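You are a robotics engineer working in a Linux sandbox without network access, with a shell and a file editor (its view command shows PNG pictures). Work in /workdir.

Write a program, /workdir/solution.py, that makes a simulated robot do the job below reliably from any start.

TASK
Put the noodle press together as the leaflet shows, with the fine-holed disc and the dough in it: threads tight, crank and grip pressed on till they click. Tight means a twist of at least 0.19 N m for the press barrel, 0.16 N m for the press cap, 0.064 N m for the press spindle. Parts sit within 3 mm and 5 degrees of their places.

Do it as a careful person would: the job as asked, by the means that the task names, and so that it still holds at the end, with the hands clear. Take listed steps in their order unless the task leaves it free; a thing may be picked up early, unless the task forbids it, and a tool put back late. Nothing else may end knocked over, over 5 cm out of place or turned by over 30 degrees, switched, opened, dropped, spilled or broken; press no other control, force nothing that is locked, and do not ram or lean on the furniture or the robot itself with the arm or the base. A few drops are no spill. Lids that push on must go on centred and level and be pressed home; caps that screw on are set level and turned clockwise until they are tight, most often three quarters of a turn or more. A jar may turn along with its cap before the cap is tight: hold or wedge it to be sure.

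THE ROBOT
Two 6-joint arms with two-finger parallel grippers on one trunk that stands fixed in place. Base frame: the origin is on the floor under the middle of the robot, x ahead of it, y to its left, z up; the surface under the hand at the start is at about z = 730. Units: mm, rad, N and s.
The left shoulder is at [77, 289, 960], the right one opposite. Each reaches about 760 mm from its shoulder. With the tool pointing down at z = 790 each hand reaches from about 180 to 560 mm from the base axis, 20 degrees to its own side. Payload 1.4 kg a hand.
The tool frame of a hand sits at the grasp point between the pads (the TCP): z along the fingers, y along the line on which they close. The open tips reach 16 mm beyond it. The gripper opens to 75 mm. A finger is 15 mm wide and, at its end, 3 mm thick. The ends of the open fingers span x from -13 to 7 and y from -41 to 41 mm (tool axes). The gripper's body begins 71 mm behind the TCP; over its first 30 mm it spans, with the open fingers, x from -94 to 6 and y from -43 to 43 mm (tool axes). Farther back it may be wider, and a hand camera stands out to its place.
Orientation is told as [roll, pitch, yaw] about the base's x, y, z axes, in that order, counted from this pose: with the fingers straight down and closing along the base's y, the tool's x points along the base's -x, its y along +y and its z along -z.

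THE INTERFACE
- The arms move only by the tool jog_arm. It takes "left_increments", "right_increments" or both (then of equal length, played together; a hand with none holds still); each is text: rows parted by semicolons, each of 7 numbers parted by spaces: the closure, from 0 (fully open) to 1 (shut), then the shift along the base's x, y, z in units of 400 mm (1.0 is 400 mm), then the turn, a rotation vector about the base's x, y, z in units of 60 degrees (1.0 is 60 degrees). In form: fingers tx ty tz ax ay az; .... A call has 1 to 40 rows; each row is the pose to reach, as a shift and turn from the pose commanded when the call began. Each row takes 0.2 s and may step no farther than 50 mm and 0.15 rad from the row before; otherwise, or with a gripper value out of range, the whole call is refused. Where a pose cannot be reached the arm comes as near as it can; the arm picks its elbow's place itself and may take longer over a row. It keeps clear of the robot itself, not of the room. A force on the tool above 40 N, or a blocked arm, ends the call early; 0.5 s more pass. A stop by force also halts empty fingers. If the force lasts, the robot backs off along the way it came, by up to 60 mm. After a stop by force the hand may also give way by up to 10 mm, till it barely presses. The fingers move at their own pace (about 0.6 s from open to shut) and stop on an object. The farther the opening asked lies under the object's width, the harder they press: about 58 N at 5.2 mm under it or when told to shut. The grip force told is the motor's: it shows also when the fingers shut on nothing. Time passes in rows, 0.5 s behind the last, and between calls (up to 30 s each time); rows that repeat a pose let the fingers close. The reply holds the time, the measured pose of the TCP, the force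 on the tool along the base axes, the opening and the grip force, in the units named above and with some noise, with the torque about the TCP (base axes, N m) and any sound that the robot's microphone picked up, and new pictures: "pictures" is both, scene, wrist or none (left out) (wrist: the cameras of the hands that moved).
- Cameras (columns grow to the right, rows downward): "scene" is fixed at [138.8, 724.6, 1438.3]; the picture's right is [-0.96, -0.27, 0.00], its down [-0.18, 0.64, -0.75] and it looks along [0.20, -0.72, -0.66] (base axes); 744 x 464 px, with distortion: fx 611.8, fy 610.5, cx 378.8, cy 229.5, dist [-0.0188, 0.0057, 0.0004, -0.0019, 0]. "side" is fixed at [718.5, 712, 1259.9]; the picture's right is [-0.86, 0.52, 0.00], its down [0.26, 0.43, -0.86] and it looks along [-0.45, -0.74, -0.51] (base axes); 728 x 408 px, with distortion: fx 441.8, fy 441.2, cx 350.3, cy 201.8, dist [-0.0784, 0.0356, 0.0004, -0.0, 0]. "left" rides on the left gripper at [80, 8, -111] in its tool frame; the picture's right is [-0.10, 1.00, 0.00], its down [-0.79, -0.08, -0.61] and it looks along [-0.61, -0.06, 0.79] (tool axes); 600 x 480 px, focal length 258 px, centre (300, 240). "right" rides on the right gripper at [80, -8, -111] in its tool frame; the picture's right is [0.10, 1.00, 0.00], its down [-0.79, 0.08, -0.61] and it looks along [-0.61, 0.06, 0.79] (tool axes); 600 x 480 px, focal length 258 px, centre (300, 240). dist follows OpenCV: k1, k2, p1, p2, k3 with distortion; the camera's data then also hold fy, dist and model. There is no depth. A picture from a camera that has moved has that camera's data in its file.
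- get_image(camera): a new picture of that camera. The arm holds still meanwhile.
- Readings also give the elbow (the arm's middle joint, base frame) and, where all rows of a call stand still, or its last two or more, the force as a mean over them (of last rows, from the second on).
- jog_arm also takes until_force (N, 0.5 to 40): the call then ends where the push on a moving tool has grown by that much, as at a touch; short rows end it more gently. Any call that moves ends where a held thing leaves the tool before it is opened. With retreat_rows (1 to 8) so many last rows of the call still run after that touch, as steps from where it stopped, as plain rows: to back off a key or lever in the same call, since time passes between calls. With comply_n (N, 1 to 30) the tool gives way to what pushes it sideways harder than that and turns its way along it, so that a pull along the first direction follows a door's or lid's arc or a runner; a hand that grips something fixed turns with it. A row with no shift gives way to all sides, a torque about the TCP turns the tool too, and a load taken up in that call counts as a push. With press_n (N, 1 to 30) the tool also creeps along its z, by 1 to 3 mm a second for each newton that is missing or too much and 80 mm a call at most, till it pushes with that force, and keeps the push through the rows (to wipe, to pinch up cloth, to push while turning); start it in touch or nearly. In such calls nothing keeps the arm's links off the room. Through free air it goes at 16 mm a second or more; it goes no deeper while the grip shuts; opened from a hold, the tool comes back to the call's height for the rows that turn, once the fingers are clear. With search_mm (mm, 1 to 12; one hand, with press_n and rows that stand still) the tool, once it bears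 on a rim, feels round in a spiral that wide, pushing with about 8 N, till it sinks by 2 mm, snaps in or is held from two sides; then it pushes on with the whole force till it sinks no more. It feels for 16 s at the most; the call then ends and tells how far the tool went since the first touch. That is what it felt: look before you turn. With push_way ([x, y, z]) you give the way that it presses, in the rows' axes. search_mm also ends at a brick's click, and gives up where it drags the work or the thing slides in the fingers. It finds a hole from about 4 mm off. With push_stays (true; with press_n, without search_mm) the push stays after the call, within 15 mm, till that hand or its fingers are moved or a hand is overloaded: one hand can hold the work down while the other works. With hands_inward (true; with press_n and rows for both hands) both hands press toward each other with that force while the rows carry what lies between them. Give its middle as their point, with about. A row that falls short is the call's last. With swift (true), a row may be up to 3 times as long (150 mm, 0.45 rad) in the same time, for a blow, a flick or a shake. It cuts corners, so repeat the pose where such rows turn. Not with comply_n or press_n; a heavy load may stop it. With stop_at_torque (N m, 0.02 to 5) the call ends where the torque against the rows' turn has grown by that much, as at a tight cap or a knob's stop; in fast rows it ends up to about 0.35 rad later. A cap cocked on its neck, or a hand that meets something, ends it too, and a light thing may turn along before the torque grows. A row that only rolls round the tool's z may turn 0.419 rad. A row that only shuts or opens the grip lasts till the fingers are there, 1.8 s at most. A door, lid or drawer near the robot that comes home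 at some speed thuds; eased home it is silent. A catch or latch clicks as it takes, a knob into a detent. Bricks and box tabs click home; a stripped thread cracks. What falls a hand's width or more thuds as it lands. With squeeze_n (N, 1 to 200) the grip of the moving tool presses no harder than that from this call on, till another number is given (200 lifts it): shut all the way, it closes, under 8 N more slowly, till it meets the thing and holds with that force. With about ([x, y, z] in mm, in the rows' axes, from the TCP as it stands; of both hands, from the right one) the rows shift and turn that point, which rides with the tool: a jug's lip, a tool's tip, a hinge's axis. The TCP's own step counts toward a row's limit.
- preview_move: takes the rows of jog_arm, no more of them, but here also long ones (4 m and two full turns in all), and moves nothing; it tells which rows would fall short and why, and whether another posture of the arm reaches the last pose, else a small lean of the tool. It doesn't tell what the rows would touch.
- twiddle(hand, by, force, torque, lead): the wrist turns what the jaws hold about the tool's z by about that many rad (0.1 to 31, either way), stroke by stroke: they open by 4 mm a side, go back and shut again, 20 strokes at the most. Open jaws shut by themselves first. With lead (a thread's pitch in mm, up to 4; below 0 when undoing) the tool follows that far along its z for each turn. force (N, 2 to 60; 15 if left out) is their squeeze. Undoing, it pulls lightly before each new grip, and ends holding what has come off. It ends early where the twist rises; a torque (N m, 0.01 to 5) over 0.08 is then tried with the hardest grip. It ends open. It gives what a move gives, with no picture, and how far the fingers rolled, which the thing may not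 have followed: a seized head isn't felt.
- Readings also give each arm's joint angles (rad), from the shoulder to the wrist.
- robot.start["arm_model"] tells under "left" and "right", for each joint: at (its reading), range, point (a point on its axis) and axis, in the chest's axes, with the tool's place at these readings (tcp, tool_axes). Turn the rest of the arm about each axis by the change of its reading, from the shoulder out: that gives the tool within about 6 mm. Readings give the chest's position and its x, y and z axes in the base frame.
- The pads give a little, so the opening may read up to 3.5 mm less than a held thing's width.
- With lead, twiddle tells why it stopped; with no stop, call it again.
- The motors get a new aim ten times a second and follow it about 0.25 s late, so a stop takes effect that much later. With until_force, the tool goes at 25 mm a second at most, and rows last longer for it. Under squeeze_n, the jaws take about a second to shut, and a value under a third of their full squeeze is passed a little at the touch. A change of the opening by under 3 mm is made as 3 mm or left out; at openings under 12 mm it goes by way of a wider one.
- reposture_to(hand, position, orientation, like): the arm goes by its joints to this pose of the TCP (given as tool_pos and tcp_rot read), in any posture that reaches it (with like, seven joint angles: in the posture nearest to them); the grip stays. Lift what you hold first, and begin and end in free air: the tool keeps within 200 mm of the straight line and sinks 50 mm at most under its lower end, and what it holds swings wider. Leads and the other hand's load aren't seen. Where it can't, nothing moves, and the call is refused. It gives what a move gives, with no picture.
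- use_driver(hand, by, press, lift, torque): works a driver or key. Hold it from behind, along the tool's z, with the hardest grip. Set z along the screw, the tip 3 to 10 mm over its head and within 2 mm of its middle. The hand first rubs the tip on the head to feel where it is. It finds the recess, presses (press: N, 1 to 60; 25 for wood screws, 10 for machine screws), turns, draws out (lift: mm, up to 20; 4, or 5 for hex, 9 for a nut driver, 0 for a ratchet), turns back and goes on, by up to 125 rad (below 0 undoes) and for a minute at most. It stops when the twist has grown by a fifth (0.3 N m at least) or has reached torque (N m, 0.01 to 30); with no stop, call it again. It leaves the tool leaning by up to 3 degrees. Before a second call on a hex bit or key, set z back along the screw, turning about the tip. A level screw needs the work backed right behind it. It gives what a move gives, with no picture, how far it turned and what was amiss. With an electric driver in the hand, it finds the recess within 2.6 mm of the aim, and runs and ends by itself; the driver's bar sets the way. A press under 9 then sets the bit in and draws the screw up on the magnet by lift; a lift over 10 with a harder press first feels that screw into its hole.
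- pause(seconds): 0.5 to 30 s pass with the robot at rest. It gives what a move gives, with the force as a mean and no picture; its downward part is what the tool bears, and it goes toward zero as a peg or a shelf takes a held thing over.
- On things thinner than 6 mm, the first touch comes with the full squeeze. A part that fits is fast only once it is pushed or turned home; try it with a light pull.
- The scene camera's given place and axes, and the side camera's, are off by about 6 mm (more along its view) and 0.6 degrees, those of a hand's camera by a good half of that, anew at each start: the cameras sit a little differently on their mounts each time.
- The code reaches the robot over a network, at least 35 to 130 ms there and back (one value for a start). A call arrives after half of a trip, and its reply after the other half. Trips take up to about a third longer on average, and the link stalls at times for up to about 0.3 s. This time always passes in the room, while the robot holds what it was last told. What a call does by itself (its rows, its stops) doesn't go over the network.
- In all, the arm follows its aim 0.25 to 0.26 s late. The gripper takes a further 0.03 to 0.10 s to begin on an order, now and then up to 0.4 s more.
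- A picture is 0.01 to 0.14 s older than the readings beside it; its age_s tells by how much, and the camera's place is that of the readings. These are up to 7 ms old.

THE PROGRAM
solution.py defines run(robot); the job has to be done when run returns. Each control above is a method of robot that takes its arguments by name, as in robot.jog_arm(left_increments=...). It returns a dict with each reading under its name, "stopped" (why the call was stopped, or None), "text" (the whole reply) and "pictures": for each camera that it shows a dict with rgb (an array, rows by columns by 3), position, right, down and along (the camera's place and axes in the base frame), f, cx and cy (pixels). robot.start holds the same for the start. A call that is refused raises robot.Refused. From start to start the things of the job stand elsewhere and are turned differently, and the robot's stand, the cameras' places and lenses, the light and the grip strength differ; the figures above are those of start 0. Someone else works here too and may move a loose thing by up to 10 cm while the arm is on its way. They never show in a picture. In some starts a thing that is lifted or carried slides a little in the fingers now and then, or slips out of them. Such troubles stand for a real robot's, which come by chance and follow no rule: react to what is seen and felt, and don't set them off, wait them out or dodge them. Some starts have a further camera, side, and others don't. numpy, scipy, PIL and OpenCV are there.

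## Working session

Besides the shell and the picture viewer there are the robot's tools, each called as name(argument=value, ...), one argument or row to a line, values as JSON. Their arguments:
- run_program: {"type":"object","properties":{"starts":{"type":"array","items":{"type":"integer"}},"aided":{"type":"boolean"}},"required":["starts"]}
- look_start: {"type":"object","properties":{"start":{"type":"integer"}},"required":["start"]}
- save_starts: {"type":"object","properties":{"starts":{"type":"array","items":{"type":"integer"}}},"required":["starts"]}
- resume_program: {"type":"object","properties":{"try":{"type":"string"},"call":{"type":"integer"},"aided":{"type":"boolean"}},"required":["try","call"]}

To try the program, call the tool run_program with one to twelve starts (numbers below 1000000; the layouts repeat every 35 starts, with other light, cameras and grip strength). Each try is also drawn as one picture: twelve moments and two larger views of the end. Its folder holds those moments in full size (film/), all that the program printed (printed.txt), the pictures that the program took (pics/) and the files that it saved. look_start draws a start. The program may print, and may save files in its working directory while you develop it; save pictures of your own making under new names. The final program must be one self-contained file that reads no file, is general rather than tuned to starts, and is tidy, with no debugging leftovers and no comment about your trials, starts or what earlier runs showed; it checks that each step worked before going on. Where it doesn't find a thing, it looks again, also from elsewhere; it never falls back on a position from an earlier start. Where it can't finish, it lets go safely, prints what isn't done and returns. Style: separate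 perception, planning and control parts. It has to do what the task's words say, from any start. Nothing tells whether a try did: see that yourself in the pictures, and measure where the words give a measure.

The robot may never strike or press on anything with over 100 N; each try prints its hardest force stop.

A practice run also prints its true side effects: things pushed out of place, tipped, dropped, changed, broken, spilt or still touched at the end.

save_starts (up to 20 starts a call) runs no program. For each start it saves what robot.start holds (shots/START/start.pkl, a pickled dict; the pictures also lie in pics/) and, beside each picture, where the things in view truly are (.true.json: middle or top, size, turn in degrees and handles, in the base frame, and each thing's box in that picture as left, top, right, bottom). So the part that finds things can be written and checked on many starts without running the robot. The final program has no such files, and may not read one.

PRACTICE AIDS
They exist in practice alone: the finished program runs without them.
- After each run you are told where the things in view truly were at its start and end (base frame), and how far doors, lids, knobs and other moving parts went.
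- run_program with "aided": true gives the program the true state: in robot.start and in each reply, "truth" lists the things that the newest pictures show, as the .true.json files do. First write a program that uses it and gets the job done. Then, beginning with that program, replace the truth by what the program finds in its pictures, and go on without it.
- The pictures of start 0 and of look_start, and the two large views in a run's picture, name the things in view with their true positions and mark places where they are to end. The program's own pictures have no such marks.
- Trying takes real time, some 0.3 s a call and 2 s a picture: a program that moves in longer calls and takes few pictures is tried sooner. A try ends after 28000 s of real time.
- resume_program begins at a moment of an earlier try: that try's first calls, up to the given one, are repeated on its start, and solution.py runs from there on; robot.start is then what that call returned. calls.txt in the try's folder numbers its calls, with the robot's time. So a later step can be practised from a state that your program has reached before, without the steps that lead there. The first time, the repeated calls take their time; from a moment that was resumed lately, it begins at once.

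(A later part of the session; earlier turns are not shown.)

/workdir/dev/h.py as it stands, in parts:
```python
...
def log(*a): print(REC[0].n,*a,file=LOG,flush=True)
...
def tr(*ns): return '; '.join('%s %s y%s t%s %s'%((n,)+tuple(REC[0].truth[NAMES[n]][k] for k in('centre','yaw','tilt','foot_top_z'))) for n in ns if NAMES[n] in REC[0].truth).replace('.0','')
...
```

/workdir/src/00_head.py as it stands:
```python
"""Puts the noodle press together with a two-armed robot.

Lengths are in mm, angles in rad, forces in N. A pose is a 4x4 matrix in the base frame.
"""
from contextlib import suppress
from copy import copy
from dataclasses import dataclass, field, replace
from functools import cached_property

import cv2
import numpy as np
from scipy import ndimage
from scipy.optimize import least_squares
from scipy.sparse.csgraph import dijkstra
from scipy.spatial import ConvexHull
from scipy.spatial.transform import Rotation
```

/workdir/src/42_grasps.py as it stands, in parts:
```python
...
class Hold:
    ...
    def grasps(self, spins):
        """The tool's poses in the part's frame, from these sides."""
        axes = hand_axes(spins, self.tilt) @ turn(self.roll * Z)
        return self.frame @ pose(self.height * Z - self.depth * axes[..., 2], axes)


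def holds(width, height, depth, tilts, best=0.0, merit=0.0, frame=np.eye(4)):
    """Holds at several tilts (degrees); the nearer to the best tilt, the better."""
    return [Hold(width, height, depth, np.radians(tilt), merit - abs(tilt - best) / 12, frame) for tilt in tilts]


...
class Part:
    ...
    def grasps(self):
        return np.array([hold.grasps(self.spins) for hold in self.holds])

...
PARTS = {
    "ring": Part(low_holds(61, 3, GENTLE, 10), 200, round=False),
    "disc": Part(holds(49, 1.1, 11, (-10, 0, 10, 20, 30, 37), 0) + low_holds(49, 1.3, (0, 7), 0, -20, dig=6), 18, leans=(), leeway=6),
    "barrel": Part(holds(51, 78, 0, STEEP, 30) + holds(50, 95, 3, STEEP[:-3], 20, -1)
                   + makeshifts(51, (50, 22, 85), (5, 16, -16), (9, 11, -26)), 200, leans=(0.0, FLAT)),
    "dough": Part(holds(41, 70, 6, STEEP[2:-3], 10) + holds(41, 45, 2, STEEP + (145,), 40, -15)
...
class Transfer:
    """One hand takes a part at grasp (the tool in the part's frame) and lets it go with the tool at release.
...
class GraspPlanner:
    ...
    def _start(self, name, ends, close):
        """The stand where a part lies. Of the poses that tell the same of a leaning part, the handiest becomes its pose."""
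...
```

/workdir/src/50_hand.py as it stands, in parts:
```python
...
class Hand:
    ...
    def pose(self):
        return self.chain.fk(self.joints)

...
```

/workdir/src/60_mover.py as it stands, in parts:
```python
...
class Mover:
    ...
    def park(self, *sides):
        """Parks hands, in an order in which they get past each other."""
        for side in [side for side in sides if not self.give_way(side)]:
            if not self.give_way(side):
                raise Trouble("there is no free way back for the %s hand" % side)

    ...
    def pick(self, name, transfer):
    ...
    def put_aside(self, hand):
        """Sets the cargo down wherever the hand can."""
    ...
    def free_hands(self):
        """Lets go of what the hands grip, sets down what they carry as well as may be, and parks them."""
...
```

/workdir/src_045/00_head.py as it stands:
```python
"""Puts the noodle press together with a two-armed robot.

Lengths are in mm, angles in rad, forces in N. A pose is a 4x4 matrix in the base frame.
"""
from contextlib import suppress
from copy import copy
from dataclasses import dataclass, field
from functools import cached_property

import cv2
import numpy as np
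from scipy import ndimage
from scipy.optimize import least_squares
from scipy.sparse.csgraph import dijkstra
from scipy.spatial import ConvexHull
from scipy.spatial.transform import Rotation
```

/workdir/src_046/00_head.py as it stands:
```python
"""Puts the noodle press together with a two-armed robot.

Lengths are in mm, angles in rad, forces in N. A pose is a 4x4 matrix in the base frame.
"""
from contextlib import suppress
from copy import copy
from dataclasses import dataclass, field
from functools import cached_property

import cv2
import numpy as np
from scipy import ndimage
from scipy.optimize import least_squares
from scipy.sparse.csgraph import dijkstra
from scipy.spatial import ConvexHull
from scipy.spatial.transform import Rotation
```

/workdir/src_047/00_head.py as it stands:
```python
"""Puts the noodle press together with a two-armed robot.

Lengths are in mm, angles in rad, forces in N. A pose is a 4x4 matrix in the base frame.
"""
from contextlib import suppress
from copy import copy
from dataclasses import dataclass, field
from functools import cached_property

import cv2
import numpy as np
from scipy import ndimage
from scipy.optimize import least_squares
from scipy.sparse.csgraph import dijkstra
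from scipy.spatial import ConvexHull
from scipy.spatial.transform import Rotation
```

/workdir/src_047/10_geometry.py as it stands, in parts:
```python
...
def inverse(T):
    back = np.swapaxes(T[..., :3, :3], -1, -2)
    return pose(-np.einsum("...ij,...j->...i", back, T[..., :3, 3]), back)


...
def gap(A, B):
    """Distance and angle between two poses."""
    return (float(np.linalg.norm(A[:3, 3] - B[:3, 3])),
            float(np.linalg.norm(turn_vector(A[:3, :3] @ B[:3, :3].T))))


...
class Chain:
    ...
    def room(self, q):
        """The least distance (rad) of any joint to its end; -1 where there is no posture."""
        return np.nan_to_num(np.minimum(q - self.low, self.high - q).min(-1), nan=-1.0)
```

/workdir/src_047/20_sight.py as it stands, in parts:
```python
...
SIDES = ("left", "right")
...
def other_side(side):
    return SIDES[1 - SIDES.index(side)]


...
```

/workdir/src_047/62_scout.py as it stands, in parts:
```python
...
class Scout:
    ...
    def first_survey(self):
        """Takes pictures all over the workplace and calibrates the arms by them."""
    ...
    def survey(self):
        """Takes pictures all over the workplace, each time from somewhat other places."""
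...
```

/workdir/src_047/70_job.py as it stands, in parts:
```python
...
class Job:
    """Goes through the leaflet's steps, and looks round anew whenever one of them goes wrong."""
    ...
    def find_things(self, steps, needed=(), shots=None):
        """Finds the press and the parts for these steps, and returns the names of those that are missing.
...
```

```bash
cd /workdir && cat src/60_mover.py; cat dev/dry.py
```

```text
# =============================================================================
# Control: moving through the room, taking parts up and setting them down
# =============================================================================

SWUNG = 0.25  # A part that has turned by more than this between the fingers no longer suits its plan.


class Trouble(Exception):
    """Something did not go as planned."""


class NoWay(Trouble):
    """No hand can take a part where it should go."""


class Moved(Trouble):
    """A thing was found a little way off its place, so that the hand needs a new plan."""


@dataclass
class Cargo(Thing):
    """A part in a hand (its pose is in the tool's frame), the grasp by which it was taken, and how it lay."""

    name: str
    grasp: np.ndarray
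    origin: Thing


class Mover:
    """Moves the hands through the room, and parts with them."""

    def __init__(self, robot, calibration, room, planner):
        self.room, self.planner = room, planner
        self.hands = {side: Hand(robot, side, calibration) for side in SIDES}

    def check(self, hand):
        """Raises Trouble if the hand's last move did not come to its end."""
        stopped = hand.reply["stopped"] or ("out of reach" if hand.fell_short else "")
        if hand.cargo and ("left the tool" in stopped or hand.opening < hand.hold.width - PARTS[hand.cargo.name].give - 6):
            stopped = "the %s slipped out" % hand.cargo.name
            self.room.put(hand.cargo.name, hand.cargo.origin)
            hand.cargo = None
        if stopped:
            raise Trouble("the %s hand was stopped (%s)" % (hand.side, stopped))

    def move(self, hand, tool, speed, **options):
        """Takes the hand straight to a pose nearby."""
        path = hand.line(tool, speed)
        if hand.chain.room(path).min() < 0:
            raise Trouble("the %s hand cannot go straight on" % hand.side)
        hand.follow(path, **options)
        self.check(hand)

    def way_to(self, hand, tool, opening, wide):
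        """Joint angles on a free way to a pose, or None; an empty hand is to take the opening meanwhile."""
        self.room.postures = {side: each.posture for side, each in self.hands.items()}
        if opening is not None:
            self.room.postures[hand.side].opening = max(opening, hand.opening)
        return self.room.route(hand.side, hand.chain.ik(tool), wide)

    def reach(self, hand, tool, opening=None):
        """Takes the hand to a pose on a free way, and tells whether there is one.

        Where the robot's own guard bars the way, the hand comes back and goes a wider one.
        """
        for wide in Room.WIDE + np.array([0, 14, 28]):
            start, path = hand.joints, self.way_to(hand, tool, opening, wide)
            if path is None:
                break
            hand.follow(path, None if opening is None else 1 - opening / FULL_OPENING)
            if not hand.fell_short:
                self.check(hand)
                return True
            hand.follow(np.vstack([start, path[:np.abs(path - hand.joints).max(1).argmin()]])[::-1])
            self.check(hand)
        return False

    def travel(self, hand, tool, opening=None):
        if not self.reach(hand, tool, opening):
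            raise Trouble("there is no free way for the %s hand" % hand.side)

    def draw_off(self, hand, tool, speed=8):
        """Takes the hand straight toward a pose, as far as the arm can go."""
        path = hand.line(tool, speed)
        path = path[np.cumprod(hand.chain.room(path) > 0.04) > 0]
        if len(path) and hand.follow(path)["stopped"]:
            self.check(hand)

    def give_way(self, side):
        """Parks a hand if there is a free way, and tells whether it is parked."""
        hand = self.hands[side]
        tool = hand.chain.fk(self.planner.parked[side].q)
        return gap(hand.pose, tool)[0] < 20 or self.reach(hand, tool)

    def park(self, *sides):
        """Parks hands, in an order in which they get past each other."""
        for side in [side for side in sides if not self.give_way(side)]:
            if not self.give_way(side):
                raise Trouble("there is no free way back for the %s hand" % side)

    def approach(self, hand, name, part, hold, grasp):
        """Brings the open hand round a part, after a last look at it."""
        thing = self.room.things[name]
        expected, middle = thing.pose, thing.middle
        self.travel(hand, withdrawn(expected @ grasp, self.planner.STAND_OFF), hold.jaws)
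        belief = refit(thing, [hand.shot()])
        if belief.match < (0.4 if thing.shape.solids[0].steel else 0.5):
            raise Trouble("the %s is not where it was" % name)
        thing.pose = belief.pose
        tool = (unspun(thing.pose, expected) if part.round else thing.pose) @ grasp
        if np.linalg.norm(thing.middle - middle) > 16 or hand.chain.room(hand.line(tool, 6)).min() < 0.02:
            raise Moved("the %s has moved" % name)
        if np.linalg.norm(thing.middle - middle) > 5:
            self.move(hand, withdrawn(tool, self.planner.STAND_OFF), 8)
        self.move(hand, withdrawn(tool, 22), 15)
        hand.hold = hold
        self.move(hand, shifted(tool, -hold.dig * Z), 6, touch=hold.dig > 0)

    def grip(self, hand, name, part, hold, grasp):
        self.approach(hand, name, part, hold, grasp)
        if part.give:
            hand.set_jaws(hold.width + 4, rows=3)
        hand.set_jaws(0, part.squeeze, 6)
        if part.give:
            hand.lock_jaws(part.squeeze)
        if not -4.4 - part.give < hand.opening - hold.width < 2:
            raise Trouble("the jaws closed to %.0f mm on the %s" % (hand.opening, name))

    def pick(self, name, transfer):
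        hand, part = self.hands[transfer.side], PARTS[name]
        self.grip(hand, name, part, transfer.hold, transfer.grasp)
        held, shape = inverse(hand.pose) @ self.room.things[name].pose, SHAPES[name]
        held[1, 3] -= (held @ transfer.grasp)[1, 3]
        if part.give:
            shape = shape.squashed(held[1, :3], (hand.opening + 0.5) / transfer.hold.width)
        hand.cargo = Cargo(shape, held, name, transfer.grasp, self.room.take(name))
        self.move(hand, shifted(hand.pose, part.rise * Z), 8)
        if self.room.behind(place(hand.pose @ held, shape.corners)).min() < -20:
            self.draw_off(hand, withdrawn(hand.pose, self.planner.STAND_OFF))
        if self.look_in_hand(hand):
            self.draw_off(hand, shifted(hand.pose, 40 * Z))
            self.look_in_hand(hand)
        return hand

    @staticmethod
    def look_in_hand(hand):
        """Finds how the cargo sits in the fingers, and tells whether it has swung far between them."""
        before = hand.cargo.pose
        hand.cargo.pose = inverse(hand.pose) @ refit_held(hand.pose, hand.cargo, hand.shot()).pose
        return gap(before, hand.cargo.pose)[1] > SWUNG

    def let_go(self, hand, opening=None):
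        """Opens the hand and draws it away."""
        hand.set_jaws(opening or hand.hold.jaws)
        hand.hold = hand.cargo = None
        self.draw_off(hand, withdrawn(hand.pose, self.planner.STAND_OFF))

    def set_down(self, hand, thing, release):
        """Sets the hand's cargo down to lie as thing; release is the tool's pose there if nothing has slid."""
        cargo = hand.cargo
        self.travel(hand, shifted(release @ inverse(cargo.pose @ cargo.grasp), PARTS[cargo.name].rise * Z))
        self.look_in_hand(hand)
        self.move(hand, shifted(release @ inverse(cargo.pose @ cargo.grasp), -3 * Z), 5, touch=True)
        self.room.put(cargo.name, thing)
        self.let_go(hand)

    def fetch(self, name, ends):
        """Takes a part up so that it can go to one of the end stands, if need be after setting it down anew."""
        for _ in range(6):
            transfers = self.planner.transfers(name, ends) or self.planner.transfers(name, ends, tuple(self.room.things))
            if not transfers:
                raise NoWay("no hand can bring the %s to its place" % name)
            self.park(other_side(transfers[0].side))
            try:
                hand = self.pick(name, transfers[0])
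            except Moved:
                continue
            if len(transfers) == 1:
                return hand, transfers[0]
            self.set_down(hand, Thing(SHAPES[name], transfers[0].goal), transfers[0].release)
        raise Trouble("the %s does not come to lie well" % name)

    def shift(self, name, ends):
        """Moves a part to one of the end stands."""
        hand, transfer = self.fetch(name, ends)
        self.set_down(hand, Thing(hand.cargo.origin.shape, transfer.goal), transfer.release)

    def lift_clear(self, hand):
        """Lifts the cargo clear of everything."""
        points, things = place(hand.pose @ hand.cargo.pose, hand.cargo.shape.corners), self.room.things.values()
        lifts = [lift for lift in (15, 40, 65) if all(self.room.from_thing(thing, points + lift * Z, 0.0) > 8 for thing in things)]
        self.draw_off(hand, shifted(hand.pose, min(lifts, default=65) * Z))

    def put_back(self, hand):
        """Lays the cargo where it was taken from, unless it leant there or has swung in the fingers since."""
        cargo = hand.cargo
        if cargo.origin.tilted or gap(inverse(cargo.pose), cargo.grasp)[1] > SWUNG:
            with suppress(NoWay):
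                return self.put_aside(hand)
        self.lift_clear(hand)
        self.set_down(hand, cargo.origin, cargo.origin.pose @ cargo.grasp)

    def put_aside(self, hand):
        """Sets the cargo down wherever the hand can."""
        cargo = hand.cargo
        transfer = self.planner.way_down(hand.side, cargo.name, hand.hold, inverse(cargo.pose))
        if transfer is None:
            raise NoWay("there is no spot to set the %s down on" % cargo.name)
        self.lift_clear(hand)
        cargo.grasp = transfer.grasp
        self.set_down(hand, Thing(SHAPES[cargo.name], transfer.goal), transfer.release)

    def lay_down(self, hand):
        """Lowers the cargo till it rests on whatever is below, and lets it go."""
        cargo = hand.cargo
        points = place(hand.pose @ cargo.pose, cargo.shape.corners)
        hand.move(shifted(hand.pose, (self.room.floor(points) - points[:, 2]).max() * Z), 5, until_force=15)
        self.room.put(cargo.name, Thing(SHAPES[cargo.name], hand.pose @ cargo.pose))
        self.let_go(hand)

    def free_hands(self):
        """Lets go of what the hands grip, sets down what they carry as well as may be, and parks them."""
        for unload in (self.put_back, self.put_aside, self.put_back, self.lay_down):
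            try:
                for hand in sorted(self.hands.values(), key=lambda hand: hand.cargo is not None):
                    hand.relax()
                    if hand.cargo:
                        unload(hand)
                    elif hand.hold:
                        self.let_go(hand)
                    self.give_way(hand.side)
                return self.park(*SIDES)
            except Trouble as trouble:
                print("While freeing the hands: %s." % trouble)
        raise Trouble("the hands cannot be freed")
# dry run of all planning on surveyed layouts: dry.py seed layouts...
from lib import *
def setup(s,seed):
    cal,D=survey(s); cal.shift_ranges(); F=found(s); rng=np.random.default_rng(seed*100+s)
    discs=[f for f in F if f.name=='disc']; fine=min(discs,key=lambda f:np.linalg.norm(f.middle-D['C']['fine-holed disc']))
    things={}
    for k,f in enumerate(F):
        if f.name=='barrel' and knurl_lead(f.pose,nearest_shots(f,cal.shots,4))<0: f.pose=end_for_end(f)
        if f.name=='dough' and f.pose[2,2]<-0.1: f.pose=end_for_end(f)
        things[f.name if f.name!='disc' or f is fine else 'spare disc %d'%k]=f
    cal.shots=[]
    if seed:
        B=cal.board_pose; cal.board=cal.board+rng.normal(0,[8,10,0.02])*(1 if seed<10 else 2); M=cal.board_pose@inverse(B)
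        for t in things.values(): t.pose=M@t.pose
    job=Job.__new__(Job); job.room=room=Room(cal); job.grasps=GraspPlanner(room); room.postures=dict(job.grasps.parked); room.things=things
    job.sites=SitePlanner(room,job.grasps); job.steps,job.site=list(STEPS),None
    return job,rng
class DryMover(Mover):
    def __init__(s,job,rng): s.room,s.planner,s.rng,s.log=job.room,job.grasps,rng,[]; s.hands={k:None for k in SIDES}
    def park(s,*a): pass
    def pick(s,name,t):
        class H: pass
        h=H(); h.side=t.side; h.opening=t.hold.width
        h.cargo=Cargo(SHAPES[name],inverse(t.grasp),name,t.grasp,s.room.take(name))
        s.log.append('%s:%s%d/%d/%d'%(name[:3],t.side[0],round(np.degrees(t.hold.tilt)),t.hold.height,t.hold.depth) if name in LOOSE else name[:3]+t.side[0]); return h
    def set_down(s,h,thing,release):
        thing.pose=shifted(thing.pose,s.rng.normal(0,[3,3,0])); s.room.put(h.cargo.name,thing)
class DryFitter(Fitter):
    def set_on(s,step):
        ends=s.sites.end_stands(step,s.ring.pose,s.places)
        hand,t=s.mover.fetch(step.name,ends)
        plan=s.sites.hovering(step,t,ends,hand.opening,hand.cargo)
        if plan is None: raise Trouble('no hovering '+step.name)
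        s.note(step.name,at_height(inverse(s.ring.pose)@plan[0],step.seat))
        if step.name=='spindle': s.note('spindle',upright(step.seat*Z,s.mover.rng.uniform(0,1.57)))
    def secure(s,step):
        if step.thread or step.name=='grip':
            score,hold,grasp=s.sites.press_hold(HOLDER,HANDLE)
            if not np.isfinite(score): raise Trouble('no handle hold '+step.name)
            others=Posture(s.room.chains[HOLDER].ik(s.ring.pose@grasp),hold.jaws)
            if step.thread:
                a,b=s.sites.stroke(step.thread.hold,s._foot(step),others)
                if a-b<1.2: s.mover.log.append('STROKE %.1f'%(a-b))
            elif not np.isfinite(s.sites.press_hold(TURNER,PARTS['crank'],s.places['crank'],others)[0]): raise Trouble('no hub hold')
def dry(s,seed):
    job,rng=setup(s,seed); job.mover=DryMover(job,rng); job.fitter=DryFitter(job.mover,None,job.sites); t0=time.time(); res='ok'
    try:
        for step in STEPS: job.do(step)
    except Trouble as e: res='FAIL %s: %s'%(step.name,e)
    except Exception as e: res='CRASH %s: %r'%(step.name,e)
    print(seed,s,'%.0fs'%(time.time()-t0),res,'|',' '.join(job.mover.log),flush=True); return job
if __name__=='__main__':
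    for s in map(int,sys.argv[2:]): dry(s,int(sys.argv[1]))
```

```bash
cd /workdir/dev && (OMP_NUM_THREADS=1 timeout 560 python3 dry.py 1 2 11 23 27 > /tmp/dA.txt 2>&1 & OMP_NUM_THREADS=1 timeout 560 python3 dry.py 1 31 32 34 21 > /tmp/dB.txt 2>&1; wait); cat /tmp/dA.txt /tmp/dB.txt; cat lib.py | head -30
```

```text
1 2 60s ok | cap:r0/8/10 disr rinr bar:r-45/95/3 bar:r35/78/0 dou:l-70/48/5 dou:l45/45/2 dou:r20/70/6 pis:l48/21/10 cap:r0/8/10 spir crar gri:r100/19/10 gri:r55/19/10
1 11 57s ok | bar:r100/78/0 disl rinr bar:r70/95/3 bar:l35/78/0 dou:l-90/48/9 dou:l55/45/2 dou:r20/70/6 pis:l30/21/10 cap:r0/8/10 spir crar gri:l-45/19/10 gri:r35/19/10
1 23 73s ok | bar:r55/95/3 pis:r0/18/10 rinr disl bar:r35/78/0 dou:l-60/60/5 dou:r20/70/6 pis:r0/18/10 cap:r0/8/10 spir crar gri:r-85/19/10 gri:r55/19/10
1 27 72s ok | rinr disr bar:r130/78/0 bar:l55/78/0 bar:r35/78/0 dou:r-50/60/5 dou:r20/70/6 pis:l48/21/10 cap:r48/11/10 spir crar crar gri:r-130/9/12 gri:r55/19/10
1 31 64s ok | bar:r60/50/5 bar:l35/78/0 rinr disl bar:l35/78/0 dou:r-45/70/6 pis:r0/18/10 cap:r0/8/10 spir crar gri:r90/17/9 gri:r55/19/10
1 32 48s ok | bar:r90/50/9 bar:r55/78/0 disl rinr bar:l35/78/0 dou:r35/70/6 pis:l60/21/10 cap:r0/8/10 spir crar gri:r55/19/10
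1 34 46s ok | disl rinr bar:r70/78/0 bar:l35/78/0 dou:l35/70/6 pis:l30/21/10 cap:r0/8/10 spir crar gri:r55/19/10
1 21 50s ok | bar:r-35/95/3 disl rinr bar:r20/95/3 dou:r0/70/6 dou:r20/70/6 pis:l60/21/10 cap:r60/11/10 spir crar gri:r115/19/10 gri:r55/19/10
import sys,glob,pickle,os,json,time
sys.path.insert(0,'/workdir/dev')
for _f in sorted(glob.glob('/workdir/src/*.py')): exec(compile(open(_f).read(),_f,'exec'),globals())
np.set_printoptions(precision=2,suppress=True,linewidth=200)
exec(open('/workdir/dev/debug.py').read())
def rundir(n): return '/workdir/runs/'+n if os.path.isdir('/workdir/runs/'+n) else sorted(glob.glob('/workdir/runs/%s*'%n))[0]
def grid(ims,w=4,name='a'):
    ims=ims+[ims[0]*0]*(-len(ims)%w); cv2.imwrite('/workdir/dev/v/%s.jpg'%name,np.vstack([np.hstack(ims[i:i+w]) for i in range(0,len(ims),w)]),[1,90])
class FakeRobot:
    Refused=Exception
def offline(run,mark):
    import base64,zlib
    st=pickle.loads(zlib.decompress(base64.b64decode(open(rundir(run)+'/state_%s.txt'%mark).read())))
    cal=Calibration(st['start']); cal.errors=st['errors']; cal.board=st['board']; room=Room(cal)
    for n,P in st['P'].items(): room.things[n]=Thing(SHAPES[n.split('#')[0]],P)
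    gp=GraspPlanner(room); room.postures=dict(gp.parked); return cal,room,gp
def survey(s):
    D=pickle.load(open(glob.glob('/workdir/runs/01[678]_start%d/survey.pkl'%s)[0],'rb'))
    cal=Calibration(D['start']); cal.errors=D['errors']; cal.board=D['board']; cal.shots=[unpack(x) for x in D['shots']]
    for s in cal.shots: s.board=cal.board_pose
    T=D['truth']; c=T['blue parts board']['centre']; B=pose([*cal.board[:2],0],turn(cal.board[2]*Z))@pose([-c[0],-c[1],0])
    D['C']={n:place(B,np.array([t['centre']]))[0] for n,t in T.items()}; D['B']=B
    D['C2']={n:place(B,np.array([t['centre']]))[0] for n,t in D.get('truth2',T).items()}
    return cal,D
def found(s):
    out=[]
    for n,P,k,t,sc in pickle.load(open('/workdir/dev/found/%d.pkl'%s,'rb')): r=LOOKS[n][1][k]; out.append(Sighting(r.shape(n),P,n,r,t,sc))
    return out
def job_at(run,mark):
    import base64
```

```bash
cd /workdir && cat dev/x_latch.py; cat dev/go.sh; cat src/70_job.py
```

```text
# does asking for the present opening keep the jaws from closing further on the dough?
def _dough_test(self):
    self.find_things(self.steps, shots=self.scout.first_survey())
    M=self.mover; G=self.grasps; name='dough'; part=PARTS[name]
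    rng=np.random.default_rng(int(abs(REC[0].start['left_tool_pos'][0]*1000+REC[0].start['right_tool_pos'][1]*10)))
    st_=G.present_stand(name,usable=lambda hold:hold.height>60 and abs(hold.tilt)<0.7 and ordinary(hold))
    side=max(SIDES,key=lambda s:st_.scores[s].max()); k,j=np.unravel_index(st_.scores[side].argmax(),st_.scores[side].shape)
    h=M.hands[side]; hold=part.holds[k]; log('hold',name,side,np.degrees(hold.tilt),hold.height,hold.depth)
    M.park(other_side(side)); M.approach(h,name,part,hold,part.grasps[k,j])
    r=lambda:'%.1f:%.1f%s'%(h.opening,h.reply[h.side+"_gripper_force"],'!' if h.reply['stopped'] else '')
    def close(): h.set_jaws(45,200,3); h.set_jaws(0,4.5,6)
    for d,sq in ((0.4,4.5),(0.0,4.5),(1.0,4.5),(0.4,200),(-1.0,4.5),(0.4,4.5)):
        h.set_jaws(55); close(); a=r(); h.set_jaws(h.opening-d,sq,2); b=r(); h.read(h.robot.pause(seconds=1.0)); log('sq',d,sq,a,b,r(),extra(h.reply))
    T=h.pose; up=shifted(T,75*Z); out=[]
    def shake(n):
        out=[]
        for i in range(n):
            goal=up@pose([0,0,0],turn((0.75 if i%2 else -0.75)*Y)@turn(rng.uniform(-.4,.4)*Z)); goal=shifted(goal,np.r_[rng.uniform(-25,25,2),10])
            q=h.line(goal,40)
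            if h.chain.room(q).min()<0.05: q=q[np.cumprod(h.chain.room(q)>0.05)>0]
            if len(q): h.follow(q); out.append(r())
        return ' '.join(out)
    h.move(up,8); log('sq lifted',r()); h.shot()
    log('sq latched',shake(12)); h.shot(); log('sq',tr('dough'))
    h.set_jaws(0,4.5,6); log('sq shut',r())
    log('sq free',shake(12)); h.shot(); log('sq',tr('dough'))
    h.move(shifted(T,3*Z),8); h.set_jaws(55); M.let_go(h)
Job.run=_dough_test
#!/bin/bash
# go.sh [RUNDIR:MARK ...] [script.py] : builds solution.py with the harness; a resumed try takes the state nearest in time
cd /workdir; echo "STATES=[" > /tmp/state.py; extra=""
for a in "$@"; do if [[ $a == *.py ]]; then extra="$extra $a"; else d=$(ls -d runs/${a%%:*}* | head -1); m=${a##*:}
echo "'$(cat $d/state_$m.txt)'," >> /tmp/state.py; echo $d $(grep "MARK $m " $d/log.txt | tail -1); fi; done; echo "]" >> /tmp/state.py
python3 dev/build.py dev/debug.py dev/h.py /tmp/state.py $extra; python3 -m py_compile solution.py
# =============================================================================
# The job
# =============================================================================

class Job:
    """Goes through the leaflet's steps, and looks round anew whenever one of them goes wrong."""

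    ATTEMPTS = 8

    def __init__(self, robot):
        calibration = Calibration(robot.start)
        self.room = Room(calibration)
        self.grasps = GraspPlanner(self.room)
        self.sites = SitePlanner(self.room, self.grasps)
        self.mover = Mover(robot, calibration, self.room, self.grasps)
        self.scout = Scout(self.mover, calibration)
        self.fitter = Fitter(self.mover, self.scout, self.sites)
        self.steps, self.site = list(STEPS), None

    def run(self):
        try:
            self.find_things(self.steps, [step.name for step in self.steps], self.scout.first_survey())
            self.carry_on()
            print("The noodle press is put together.")
        except Exception as trouble:
            print("Giving up: %s. Not done: %s." % (trouble, ", ".join(step.name for step in self.steps) or "nothing"))
            self.tidy_up()

    def carry_on(self):
        while self.steps:
            self.insist(self.steps[0])
            self.steps.pop(0)
        self.mover.park(*SIDES)

    def tidy_up(self):
        try:
            self.mover.free_hands()
        except Exception as trouble:
            print("While letting go: %s." % trouble)

    def find_things(self, steps, needed=(), shots=None):
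        """Finds the press and the parts for these steps, and returns the names of those that are missing.

        It looks twice for any of them, and three times for the press and those needed.
        """
        for attempt in range(3):
            missing = self.scout.take_stock(shots or self.scout.survey(), ["ring"] + [step.name for step in steps])
            lacking, shots = [name for name in missing if name == "ring" or name in needed], None
            if not missing or attempt and not lacking:
                return missing
        raise Trouble("the %s is nowhere to be seen" % " and the ".join(lacking))

    def insist(self, step):
        for attempt in range(self.ATTEMPTS):
            try:
                if attempt:
                    self.recover(step)
                return self.do(step)
            except Exception as trouble:
                print("Trouble with the %s: %s." % (step.name, trouble))
        raise Trouble("the %s could not be put on" % step.name)

    def recover(self, step):
        """Frees the hands and looks round. A part that has been over the press and lies nowhere else is taken to be on it."""
        fitter, name = self.fitter, step.name
        self.mover.free_hands()
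        self.site = None
        if name in fitter.places and fitter.bears(step):
            return self.find_things(self.steps[1:])
        if name not in self.find_things(self.steps, {name} - fitter.offered) and self.lies_free(name):
            return fitter.note(name, None)
        if name in self.room.things:
            self.room.take(name)
        guess = at_height(places_for(step, fitter.places)[0], step.entry if step.thread else step.seat)
        fitter.note(name, fitter.places.get(name, guess))

    def lies_free(self, name):
        """Whether a part that was found lies neither on the press nor, if it is the disc, against it."""
        thing, ring = self.room.things[name], self.fitter.ring
        leans = name == "disc" and thing.pose[2, 2] < 0.98 and self.room.from_thing(ring, thing.middle[None], 0.0) < 25
        return np.linalg.norm((thing.middle - ring.pose[:3, 3])[:2]) > 20 and not leans

    def do(self, step):
        if step.name not in self.fitter.places:
            self.prepare(step)
            self.fitter.set_on(step)
        elif step.thread or step.clicks:
            self.clear_round_press()
        self.fitter.secure(step)

    def prepare(self, step):
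        """Makes room for the work and, as long as it is bare, brings the ring to where the step can be done."""
        ring = self.fitter.ring
        if "barrel" in self.fitter.places:
            return self.clear_round_press()
        self.site = self.clear_site() if self.site is None else self.site
        where = self.sites.spot_for_disc(self.site) if step.name == "disc" else self.site
        distance, angle = gap(where, ring.pose)
        if distance > 14 or angle > 0.14:
            self.mover.shift("ring", [self.grasps.stand("ring", where)])

    def clear_site(self):
        """Clears the best site that can be cleared, and returns it."""
        for site, in_the_way in self.sites.sites(STEPS[1:])[:5]:
            with suppress(NoWay):
                for name in self.sites.clearing_order(in_the_way):
                    self.mover.shift(name, self.sites.stands_aside(name, site))
                return site
        raise Trouble("there is no room for the work")

    def clear_round_press(self):
        """Moves the loose parts out of the press's work space, as far as that can be done."""
        site = self.fitter.ring.pose
        for name in self.sites.intruders(site):
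            if name in LOOSE:
                with suppress(NoWay):
                    self.mover.shift(name, self.sites.stands_aside(name, site))


def run(robot):
    Job(robot).run()
```

```bash
cd /workdir && cat > dev/x_aside.py <<'EOF'
# pick parts and set them down again by put_aside / free_hands
def _aside_test(self):
    self.find_things(self.steps, shots=self.scout.first_survey())
    M=self.mover; G=self.grasps
    for name,how in (('dough','free'),('dough','aside'),('barrel','aside'),('grip','aside'),('piston','aside'),('crank','aside')):
        try:
            part=PARTS[name]
            st_=G._start(name,[],())
            if not np.isfinite(st_.best): log('as',name,'no hold'); continue
            side=max(SIDES,key=lambda s:st_.scores[s].max()); k,j=np.unravel_index(st_.scores[side].argmax(),st_.scores[side].shape)
            hold=part.holds[k]; M.park(other_side(side))
            log('as before',name,tr(name),'tilted',self.room.things[name].tilted)
            h=M.pick(name,Transfer(side,hold,part.grasps[k,j],None,None,(k,j)))
            log('as',name,how,side,round(np.degrees(hold.tilt)),hold.height,hold.depth,'swing %.2f'%gap(inverse(h.cargo.pose),h.cargo.grasp)[1],'open %.1f'%h.opening)
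            t0=time.time()
            if how=='free': M.free_hands()
            else: M.put_aside(h); M.park(*SIDES)
            self.scout.survey() if 0 else None
            REC[0].get_image(camera='scene') if 0 else None
            th=self.room.things[name]
            log('as done',name,'%.0fs'%(time.time()-t0),'belief',th.middle,th.pose[:3,2],tr(name))
        except Exception as e:
            import traceback; log('as FAIL',name,traceback.format_exc()[-400:])
            M.free_hands(); self.find_things(self.steps)
Job.run=_aside_test
EOF
grep -n "^import\|^def tr\|^def log" dev/h.py dev/debug.py src/00_head.py; sed -n '/^def tr/,/^def /p' dev/h.py | head -12; dev/go.sh dev/x_aside.py
```

```text
dev/h.py:2:import io
dev/h.py:5:def log(*a): print(REC[0].n,*a,file=LOG,flush=True)
dev/h.py:11:def tr(*ns): return '; '.join('%s %s y%s t%s %s'%((n,)+tuple(REC[0].truth[NAMES[n]][k] for k in('centre','yaw','tilt','foot_top_z'))) for n in ns if NAMES[n] in REC[0].truth).replace('.0','')
dev/h.py:61:def traced(cls,name):
dev/debug.py:1:import pickle,time,os,base64,zlib
dev/debug.py:35:import io
src/00_head.py:10:import cv2
src/00_head.py:11:import numpy as np
def tr(*ns): return '; '.join('%s %s y%s t%s %s'%((n,)+tuple(REC[0].truth[NAMES[n]][k] for k in('centre','yaw','tilt','foot_top_z'))) for n in ns if NAMES[n] in REC[0].truth).replace('.0','')
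def extra(r): return [l[:150] for l in r['text'].split('\n') if not any(l.startswith(k) for k in('t:','left_','right_','chest','left joints','right joints','stops so'))]
def traced(cls,name):
    f=getattr(cls,name)
    def g(s,*a,**k):
        try: return f(s,*a,**k)
        except Trouble: raise
        except Exception:
            import traceback; log('CRASH',traceback.format_exc()); raise
    setattr(cls,name,g)
for _n in ('do','recover','find_things'): traced(Job,_n)
def _count(s,step):
```

run_program(
  starts=[2,11,23,27,31,32],
  aided=true,
)

```text
start 2: the program ran to its end; ended at 289 s after 166 calls; force stops 0; side effects: none; picture: runs/049_start2/film.png
truly, at the start (base frame, mm): fine-holed disc middle [379.0, 135.0, 753.0], turned -90.0 degrees; dough roll middle [682.0, 134.0, 766.0], turned -21.0 degrees; press piston middle [608.0, -34.0, 754.0], turned 61.0 degrees; press barrel middle [449.0, -332.0, 767.0], turned 73.0 degrees; press cap middle [337.0, -105.0, 757.0], turned -108.0 degrees; press spindle middle [559.0, -410.0, 801.0], turned -90.0 degrees; press crank middle [449.0, -415.0, 764.0], turned -90.0 degrees; wooden crank grip middle [464.0, -502.0, 753.0], turned -178.0 degrees; blue parts board middle [469.0, -120.0, 753.0], turned -90.0 degrees; ribbon disc middle [379.0, 220.0, 753.0], turned -90.0 degrees; press ring middle [509.0, -90.0, 751.0], turned -90.0 degrees; star disc middle [379.0, 50.0, 753.0], turned -90.0 degrees
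truly, at the end (base frame, mm): fine-holed disc middle [379.0, 135.0, 753.0], turned -90.0 degrees; dough roll middle [470.0, 154.0, 762.0], turned -180.0 degrees; press piston middle [362.0, -193.0, 754.0], turned 64.0 degrees; press barrel middle [463.0, -312.0, 767.0], turned 55.0 degrees; press cap middle [337.0, -105.0, 757.0], turned -108.0 degrees; press spindle middle [559.0, -410.0, 801.0], turned -90.0 degrees; press crank middle [363.0, -474.0, 756.0], turned -45.0 degrees; wooden crank grip middle [365.0, -371.0, 753.0], turned -100.0 degrees; ribbon disc middle [379.0, 220.0, 753.0], turned -90.0 degrees; star disc middle [379.0, 50.0, 753.0], turned -90.0 degrees; blue parts board middle [469.0, -120.0, 753.0], turned -90.0 degrees

start 11: the program ran to its end; ended at 288 s after 167 calls; force stops 0; side effects: none; picture: runs/049_start11/film.png
truly, at the start (base frame, mm): fine-holed disc middle [329.0, 235.0, 753.0], turned -90.0 degrees; dough roll middle [640.0, 63.0, 770.0], turned 113.0 degrees; press piston middle [569.0, 290.0, 754.0], turned -8.0 degrees; press barrel middle [310.0, 27.0, 767.0], turned 100.0 degrees; press cap middle [273.0, -290.0, 757.0], turned -137.0 degrees; press spindle middle [509.0, -310.0, 801.0], turned -90.0 degrees; press crank middle [399.0, -315.0, 764.0], turned -90.0 degrees; wooden crank grip middle [515.0, 33.0, 753.0], turned -98.0 degrees; star disc middle [329.0, 150.0, 753.0], turned -90.0 degrees; ribbon disc middle [329.0, 320.0, 753.0], turned -90.0 degrees; press ring middle [459.0, 10.0, 751.0], turned -90.0 degrees; blue parts board middle [419.0, -20.0, 753.0], turned -90.0 degrees
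truly, at the end (base frame, mm): fine-holed disc middle [329.0, 235.0, 753.0], turned -90.0 degrees; dough roll middle [456.0, 253.0, 762.0], turned 88.0 degrees; press piston middle [420.0, 152.0, 754.0], turned -31.0 degrees; press barrel middle [324.0, 47.0, 767.0], turned 56.0 degrees; press cap middle [273.0, -290.0, 757.0], turned -137.0 degrees; press spindle middle [509.0, -310.0, 801.0], turned -90.0 degrees; press crank middle [347.0, -102.0, 756.0], turned -139.0 degrees; wooden crank grip middle [460.0, 354.0, 759.0], turned 143.0 degrees; ribbon disc middle [329.0, 320.0, 753.0], turned -90.0 degrees; star disc middle [329.0, 150.0, 753.0], turned -90.0 degrees

start 23: the program ran to its end; ended at 486 s after 284 calls; force stops 0; side effects: none; picture: runs/049_start23/film.png
truly, at the start (base frame, mm): fine-holed disc middle [329.0, 185.0, 753.0], turned -90.0 degrees; dough roll middle [637.0, 85.0, 760.0], turned 172.0 degrees; press piston middle [335.0, -70.0, 754.0], turned -42.0 degrees; press barrel middle [242.0, -200.0, 767.0], turned 8.0 degrees; press cap middle [498.0, -171.0, 757.0], turned -105.0 degrees; press spindle middle [509.0, -360.0, 801.0], turned -90.0 degrees; press crank middle [399.0, -365.0, 764.0], turned -90.0 degrees; wooden crank grip middle [301.0, -219.0, 753.0], turned -21.0 degrees; star disc middle [329.0, 100.0, 753.0], turned -90.0 degrees; ribbon disc middle [329.0, 270.0, 753.0], turned -90.0 degrees; press ring middle [459.0, -40.0, 751.0], turned -90.0 degrees; blue parts board middle [419.0, -70.0, 753.0], turned -90.0 degrees
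truly, at the end (base frame, mm): fine-holed disc middle [329.0, 185.0, 753.0], turned -90.0 degrees; dough roll middle [452.0, 236.0, 783.0], turned 94.0 degrees; press piston middle [337.0, -170.0, 754.0], turned -46.0 degrees; press barrel middle [94.0, -197.0, 70.0], turned 172.0 degrees; press cap middle [498.0, -171.0, 757.0], turned -105.0 degrees; press spindle middle [509.0, -360.0, 801.0], turned -90.0 degrees; press crank middle [350.0, -7.0, 756.0], turned 47.0 degrees; wooden crank grip middle [491.0, -253.0, 753.0], turned 1.0 degrees; ribbon disc middle [329.0, 270.0, 753.0], turned -90.0 degrees; star disc middle [329.0, 100.0, 753.0], turned -90.0 degrees; blue parts board middle [419.0, -70.0, 753.0], turned -90.0 degrees

start 27: the program ran to its end; ended at 287 s after 171 calls; force stops 0; side effects: none; picture: runs/049_start27/film.png
truly, at the start (base frame, mm): fine-holed disc middle [379.0, 85.0, 753.0], turned -90.0 degrees; dough roll middle [690.0, 6.0, 755.0], turned -92.0 degrees; press piston middle [485.0, 227.0, 754.0], turned -135.0 degrees; press barrel middle [624.0, -255.0, 767.0], turned -39.0 degrees; press cap middle [605.0, -537.0, 757.0], turned 169.0 degrees; press spindle middle [559.0, -460.0, 801.0], turned -90.0 degrees; press crank middle [449.0, -465.0, 764.0], turned -90.0 degrees; wooden crank grip middle [278.0, -98.0, 747.0], turned -173.0 degrees; ribbon disc middle [379.0, 170.0, 753.0], turned -90.0 degrees; star disc middle [379.0, 0.0, 753.0], turned -90.0 degrees
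truly, at the end (base frame, mm): fine-holed disc middle [379.0, 85.0, 753.0], turned -90.0 degrees; dough roll middle [468.0, 103.0, 783.0], turned -42.0 degrees; press piston middle [504.0, 205.0, 754.0], turned -148.0 degrees; press barrel middle [429.0, -285.0, 767.0], turned -92.0 degrees; press cap middle [605.0, -537.0, 757.0], turned 169.0 degrees; press spindle middle [559.0, -460.0, 801.0], turned -90.0 degrees; press crank middle [361.0, -523.0, 756.0], turned -47.0 degrees; wooden crank grip middle [278.0, -98.0, 747.0], turned -173.0 degrees; ribbon disc middle [379.0, 170.0, 753.0], turned -90.0 degrees; blue parts board middle [469.0, -170.0, 753.0], turned -90.0 degrees

start 31: the program ran to its end; ended at 263 s after 156 calls; force stops 0; side effects: none; picture: runs/049_start31/film.png
truly, at the start (base frame, mm): fine-holed disc middle [329.0, 135.0, 753.0], turned -90.0 degrees; dough roll middle [639.0, -14.0, 753.0], turned -112.0 degrees; press piston middle [364.0, -105.0, 754.0], turned 104.0 degrees; press barrel middle [592.0, -420.0, 767.0], turned 166.0 degrees; press cap middle [461.0, -306.0, 757.0], turned -143.0 degrees; press spindle middle [509.0, -410.0, 801.0], turned -90.0 degrees; press crank middle [399.0, -415.0, 764.0], turned -90.0 degrees; wooden crank grip middle [524.0, -447.0, 753.0], turned 175.0 degrees; star disc middle [329.0, 50.0, 753.0], turned -90.0 degrees; ribbon disc middle [329.0, 220.0, 753.0], turned -90.0 degrees; press ring middle [459.0, -90.0, 751.0], turned -90.0 degrees; blue parts board middle [419.0, -120.0, 753.0], turned -90.0 degrees
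truly, at the end (base frame, mm): fine-holed disc middle [329.0, 135.0, 753.0], turned -90.0 degrees; dough roll middle [311.0, -266.0, 783.0], turned -95.0 degrees; press piston middle [343.0, -128.0, 754.0], turned 107.0 degrees; press barrel middle [568.0, -416.0, 767.0], turned 171.0 degrees; press cap middle [461.0, -306.0, 757.0], turned -143.0 degrees; press spindle middle [509.0, -410.0, 801.0], turned -90.0 degrees; press crank middle [312.0, -62.0, 756.0], turned 45.0 degrees; wooden crank grip middle [520.0, -447.0, 753.0], turned 175.0 degrees; ribbon disc middle [329.0, 220.0, 753.0], turned -90.0 degrees; blue parts board middle [419.0, -120.0, 753.0], turned -90.0 degrees; star disc middle [329.0, 50.0, 753.0], turned -90.0 degrees; press ring middle [459.0, -90.0, 751.0], turned -90.0 degrees
While freeing the hands: there is no free way for the right hand.

start 32: the program ran to its end; ended at 363 s after 211 calls; force stops 0; side effects: none; picture: runs/049_start32/film.png
truly, at the start (base frame, mm): fine-holed disc middle [279.0, 185.0, 753.0], turned -90.0 degrees; dough roll middle [575.0, -127.0, 771.0], turned 10.0 degrees; press piston middle [566.0, 43.0, 748.0], turned 145.0 degrees; press barrel middle [204.0, -75.0, 767.0], turned 46.0 degrees; press cap middle [320.0, -36.0, 757.0], turned -99.0 degrees; press spindle middle [459.0, -360.0, 801.0], turned -90.0 degrees; press crank middle [349.0, -365.0, 764.0], turned -90.0 degrees; wooden crank grip middle [247.0, -339.0, 753.0], turned 132.0 degrees; star disc middle [279.0, 100.0, 753.0], turned -90.0 degrees; blue parts board middle [369.0, -70.0, 753.0], turned -90.0 degrees; press ring middle [409.0, -40.0, 751.0], turned -90.0 degrees; ribbon disc middle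 [279.0, 270.0, 753.0], turned -90.0 degrees; noodle press leaflet middle [726.0, 54.0, 863.0], turned -90.0 degrees
truly, at the end (base frame, mm): fine-holed disc middle [279.0, 185.0, 753.0], turned -90.0 degrees; dough roll middle [397.0, -188.0, 783.0], turned 21.0 degrees; press piston middle [563.0, 43.0, 749.0], turned 143.0 degrees; press barrel middle [228.0, -74.0, 767.0], turned 3.0 degrees; press cap middle [320.0, -36.0, 757.0], turned -99.0 degrees; press spindle middle [459.0, -360.0, 801.0], turned -90.0 degrees; press crank middle [256.0, -191.0, 756.0], turned 45.0 degrees; wooden crank grip middle [260.0, -288.0, 753.0], turned -180.0 degrees; ribbon disc middle [279.0, 270.0, 753.0], turned -90.0 degrees; star disc middle [279.0, 100.0, 753.0], turned -90.0 degrees; blue parts board middle [369.0, -70.0, 753.0], turned -90.0 degrees
```

```bash
cd /workdir && for s in 2 11 23 27 31 32; do echo "== $s"; grep -E "^[0-9]+ as|CRASH" runs/049_start$s/log.txt | cut -c1-230; grep -v "^$" runs/049_start$s/printed.txt | head; done
```

```text
== 2
43 as before dough dough [682, 134, 766] y-21 t58 [724, 808] tilted True
52 as dough free left -70 48 5 swing 0.01 open 32.8
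61 as done dough 26s belief [471.01 156.94 762.5 ] [0. 1. 0.] dough [471, 152, 762] y180 t90 [738, 786]
61 as before dough dough [471, 152, 762] y180 t90 [738, 786] tilted False
70 as dough aside left 90 48 5 swing 0.08 open 32.8
77 as done dough 21s belief [471.01 156.94 762.5 ] [ 0. -1.  0.] dough [470, 154, 762] y-180 t90 [738, 786]
77 as before barrel barrel [463, -312, 767] y55 t90 [732, 802] tilted False
79 as FAIL barrel in pick
124 as before grip grip [464, -502, 753] y-178 t88 [741, 765] tilted False
131 as grip aside right 100 19 10 swing 0.02 open 20.7
138 as done grip 24s belief [ 369.09 -368.66  753.2 ] [1. 0. 0.] grip [365, -371, 753] y-100 t87 [737, 768]
138 as before piston piston [608, -34, 754] y61 t0 [742, 766] tilted False
145 as piston aside right 40 21.595779926519644 10 swing 0.05 open 14.8
152 as done piston 23s belief [ 368.07 -193.67  754.  ] [0. 0. 1.] piston [362, -193, 754] y64 t0 [742, 766]
152 as before crank crank [449, -415, 764] y-90 t0 [750, 778] tilted False
159 as crank aside right 0 9.8 10 swing 0.01 open 17.9
166 as done crank 20s belief [ 369.71 -473.66  756.  ] [0. 0. 1.] crank [363, -474, 756] y-45 t0 [742, 770]
== 11
43 as before dough dough [640, 63, 770] y113 t48 [722, 818] tilted True
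53 as dough free left -90 48 9 swing 0.03 open 32.6
62 as done dough 24s belief [434.77 273.05 762.5 ] [-1.  0.  0.] dough [454, 252, 762] y86 t90 [734, 790]
62 as before dough dough [454, 252, 762] y86 t90 [734, 790] tilted False
71 as dough aside left 90 48 5 swing 0.07 open 32.6
78 as done dough 17s belief [434.77 273.05 762.5 ] [1. 0. 0.] dough [456, 253, 762] y88 t90 [734, 790]
78 as before barrel barrel [324, 47, 767] y56 t90 [732, 802] tilted False
80 as FAIL barrel in pick
125 as before grip grip [515, 33, 753] y-98 t88 [741, 765] tilted False
132 as grip aside left 55 19 10 swing 0.01 open 21.4
139 as done grip 33s belief [429.24 377.91 759.5 ] [0. 0. 1.] grip [460, 354, 759] y143 t0 [742, 777]
139 as before piston piston [569, 290, 754] y-8 t0 [742, 766] tilted False
146 as piston aside left 10 19.62438376174176 10 swing 0.06 open 15.0
153 as done piston 20s belief [405.35 166.35 754.  ] [0. 0. 1.] piston [420, 152, 754] y-31 t0 [742, 766]
153 as before crank crank [399, -315, 764] y-90 t0 [750, 778] tilted False
160 as crank aside right 0 9.8 10 swing 0.04 open 18.0
167 as done crank 26s belief [348.35 -81.99 756.  ] [0. 0. 1.] crank [347, -102, 756] y-139 t0 [742, 770]
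== 23
43 as before dough dough [637, 85, 760] y172 t74 [728, 792] tilted True
52 as dough free left -60 48 9 swing 0.02 open 32.8
61 as done dough 32s belief [418.53 302.4  783.  ] [0. 0. 1.] dough [420, 301, 783] y107 t180 [742, 824]
61 as before dough dough [420, 301, 783] y107 t180 [742, 824] tilted False
71 as dough aside left 0 70 6 swing 0.05 open 32.8
78 as done dough 18s belief [452.5  231.89 783.  ] [0. 0. 1.] dough [452, 236, 783] y94 t180 [742, 824]
78 as before barrel barrel [94, -197, 70] y172 t90 [36, 105] tilted True
80 as FAIL barrel nd, name, part, transfer.hold, transfer.grasp)
167 as before grip grip [301, -219, 753] y-21 t88 [741, 765] tilted False
174 as grip aside right -85 19 10 swing 0.06 open 20.0
181 as done grip 26s belief [ 480.37 -258.56  753.2 ] [-1.  0.  0.] grip [491, -253, 753] y0 t88 [741, 765]
181 as before piston piston [335, -70, 754] y-42 t0 [742, 766] tilted False
183 as FAIL piston nd, name, part, transfer.hold, transfer.grasp)
270 as before crank crank [399, -365, 764] y-90 t0 [750, 778] tilted False
277 as crank aside right 0 9.8 10 swing 0.02 open 18.0
284 as done crank 22s belief [343.95 -11.55 756.  ] [0. 0. 1.] crank [350, -7, 756] y47 t0 [742, 770]
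== 27
43 as before dough dough [690, 6, 755] y-92 t82 [725, 785] tilted True
54 as dough free left -50 60 9 swing 0.11 open 34.8
63 as done dough 27s belief [469.78  45.95 783.  ] [0. 0. 1.] dough [474, 31, 783] y-48 t180 [742, 824]
63 as before dough dough [474, 31, 783] y-48 t180 [742, 824] tilted False
73 as dough aside left 20 70 6 swing 0.08 open 32.8
80 as done dough 21s belief [467.05 115.9  783.  ] [0. 0. 1.] dough [468, 103, 783] y-42 t180 [742, 824]
80 as before barrel barrel [626, -256, 767] y-39 t90 [737, 797] tilted False
87 as barrel aside right 130 78 0 swing 0.01 open 49.0
94 as done barrel 33s belief [ 447.11 -270.18  767.  ] [1. 0. 0.] barrel [429, -285, 767] y-92 t90 [736, 798]
94 as before grip grip [278, -98, 747] y-173 t131 [727, 767] tilted True
98 as FAIL grip ^^^^^
143 as before piston piston [485, 227, 754] y-135 t0 [742, 766] tilted False
150 as piston aside left 0 18.5 10 swing 0.02 open 15.0
157 as done piston 15s belief [497.92 222.18 754.  ] [0. 0. 1.] piston [504, 205, 754] y-148 t0 [742, 766]
157 as before crank crank [449, -465, 764] y-90 t0 [750, 778] tilted False
164 as crank aside right 0 9.8 10 swing 0.02 open 18.0
171 as done crank 27s belief [ 386.73 -517.72  756.  ] [0. 0. 1.] crank [361, -523, 756] y-47 t0 [742, 770]
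== 31
43 as before dough dough [639, -14, 753] y-112 t85 [726, 780] tilted False
53 as dough free right -50 60 5 swing 0.08 open 33.0
65 as done dough 35s belief [ 306.9 -342.   783. ] [0. 0. 1.] dough [313, -338, 783] y-116 t180 [742, 824]
65 as before dough dough [313, -338, 783] y-116 t180 [742, 824] tilted False
74 as dough aside right 0 70 6 swing 0.10 open 32.9
81 as done dough 17s belief [ 307.71 -272.    783.  ] [0. 0. 1.] dough [311, -266, 783] y-95 t180 [742, 824]
81 as before barrel barrel [568, -416, 767] y171 t90 [732, 801] tilted True
83 as FAIL barrel in pick
128 as grip no hold
128 as before piston piston [364, -105, 754] y104 t0 [742, 766] tilted False
135 as piston aside right 0 18.5 10 swing 0.02 open 14.9
142 as done piston 16s belief [ 344.33 -132.42  754.  ] [0. 0. 1.] piston [343, -128, 754] y107 t0 [742, 766]
142 as before crank crank [399, -415, 764] y-90 t0 [750, 778] tilted False
149 as crank aside right 0 9.8 10 swing 0.01 open 17.9
156 as done crank 31s belief [310.14 -62.02 756.  ] [0. 0. 1.] crank [312, -62, 756] y45 t0 [742, 770]
While freeing the hands: there is no free way for the right hand.
== 32
43 as before dough dough [575, -127, 771] y10 t0 [730, 812] tilted False
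53 as dough free right 35 70 6 swing 0.15 open 32.8
62 as done dough 15s belief [ 585.33 -120.3   770.88] [0. 0. 1.] dough [577, -125, 771] y9 t0 [730, 812]
62 as before dough dough [577, -125, 771] y9 t0 [730, 812] tilted False
71 as dough aside right 35 70 6 swing 0.12 open 32.8
78 as done dough 19s belief [ 407.04 -180.44  783.  ] [0. 0. 1.] dough [397, -188, 783] y21 t0 [742, 824]
78 as before barrel barrel [228, -74, 767] y3 t90 [732, 802] tilted False
80 as FAIL barrel in pick
125 as before grip grip [247, -339, 753] y132 t88 [741, 765] tilted False
132 as grip aside right 70 19 10 swing 0.09 open 21.1
139 as done grip 22s belief [ 268.16 -286.92  753.2 ] [1. 0. 0.] grip [260, -288, 753] y-180 t88 [741, 765]
139 as before piston piston [566, 43, 748] y145 t21 [726, 770] tilted True
146 as piston aside left 60 21.562177826491073 10 swing 0.03 open 14.8
146 as FAIL piston Traceback (most recent call last):
197 as before crank crank [349, -365, 764] y-90 t0 [750, 778] tilted False
204 as crank aside right 0 9.8 10 swing 0.02 open 17.9
211 as done crank 27s belief [ 267.05 -181.93  756.  ] [0. 0. 1.] crank [256, -191, 756] y45 t0 [742, 770]
```

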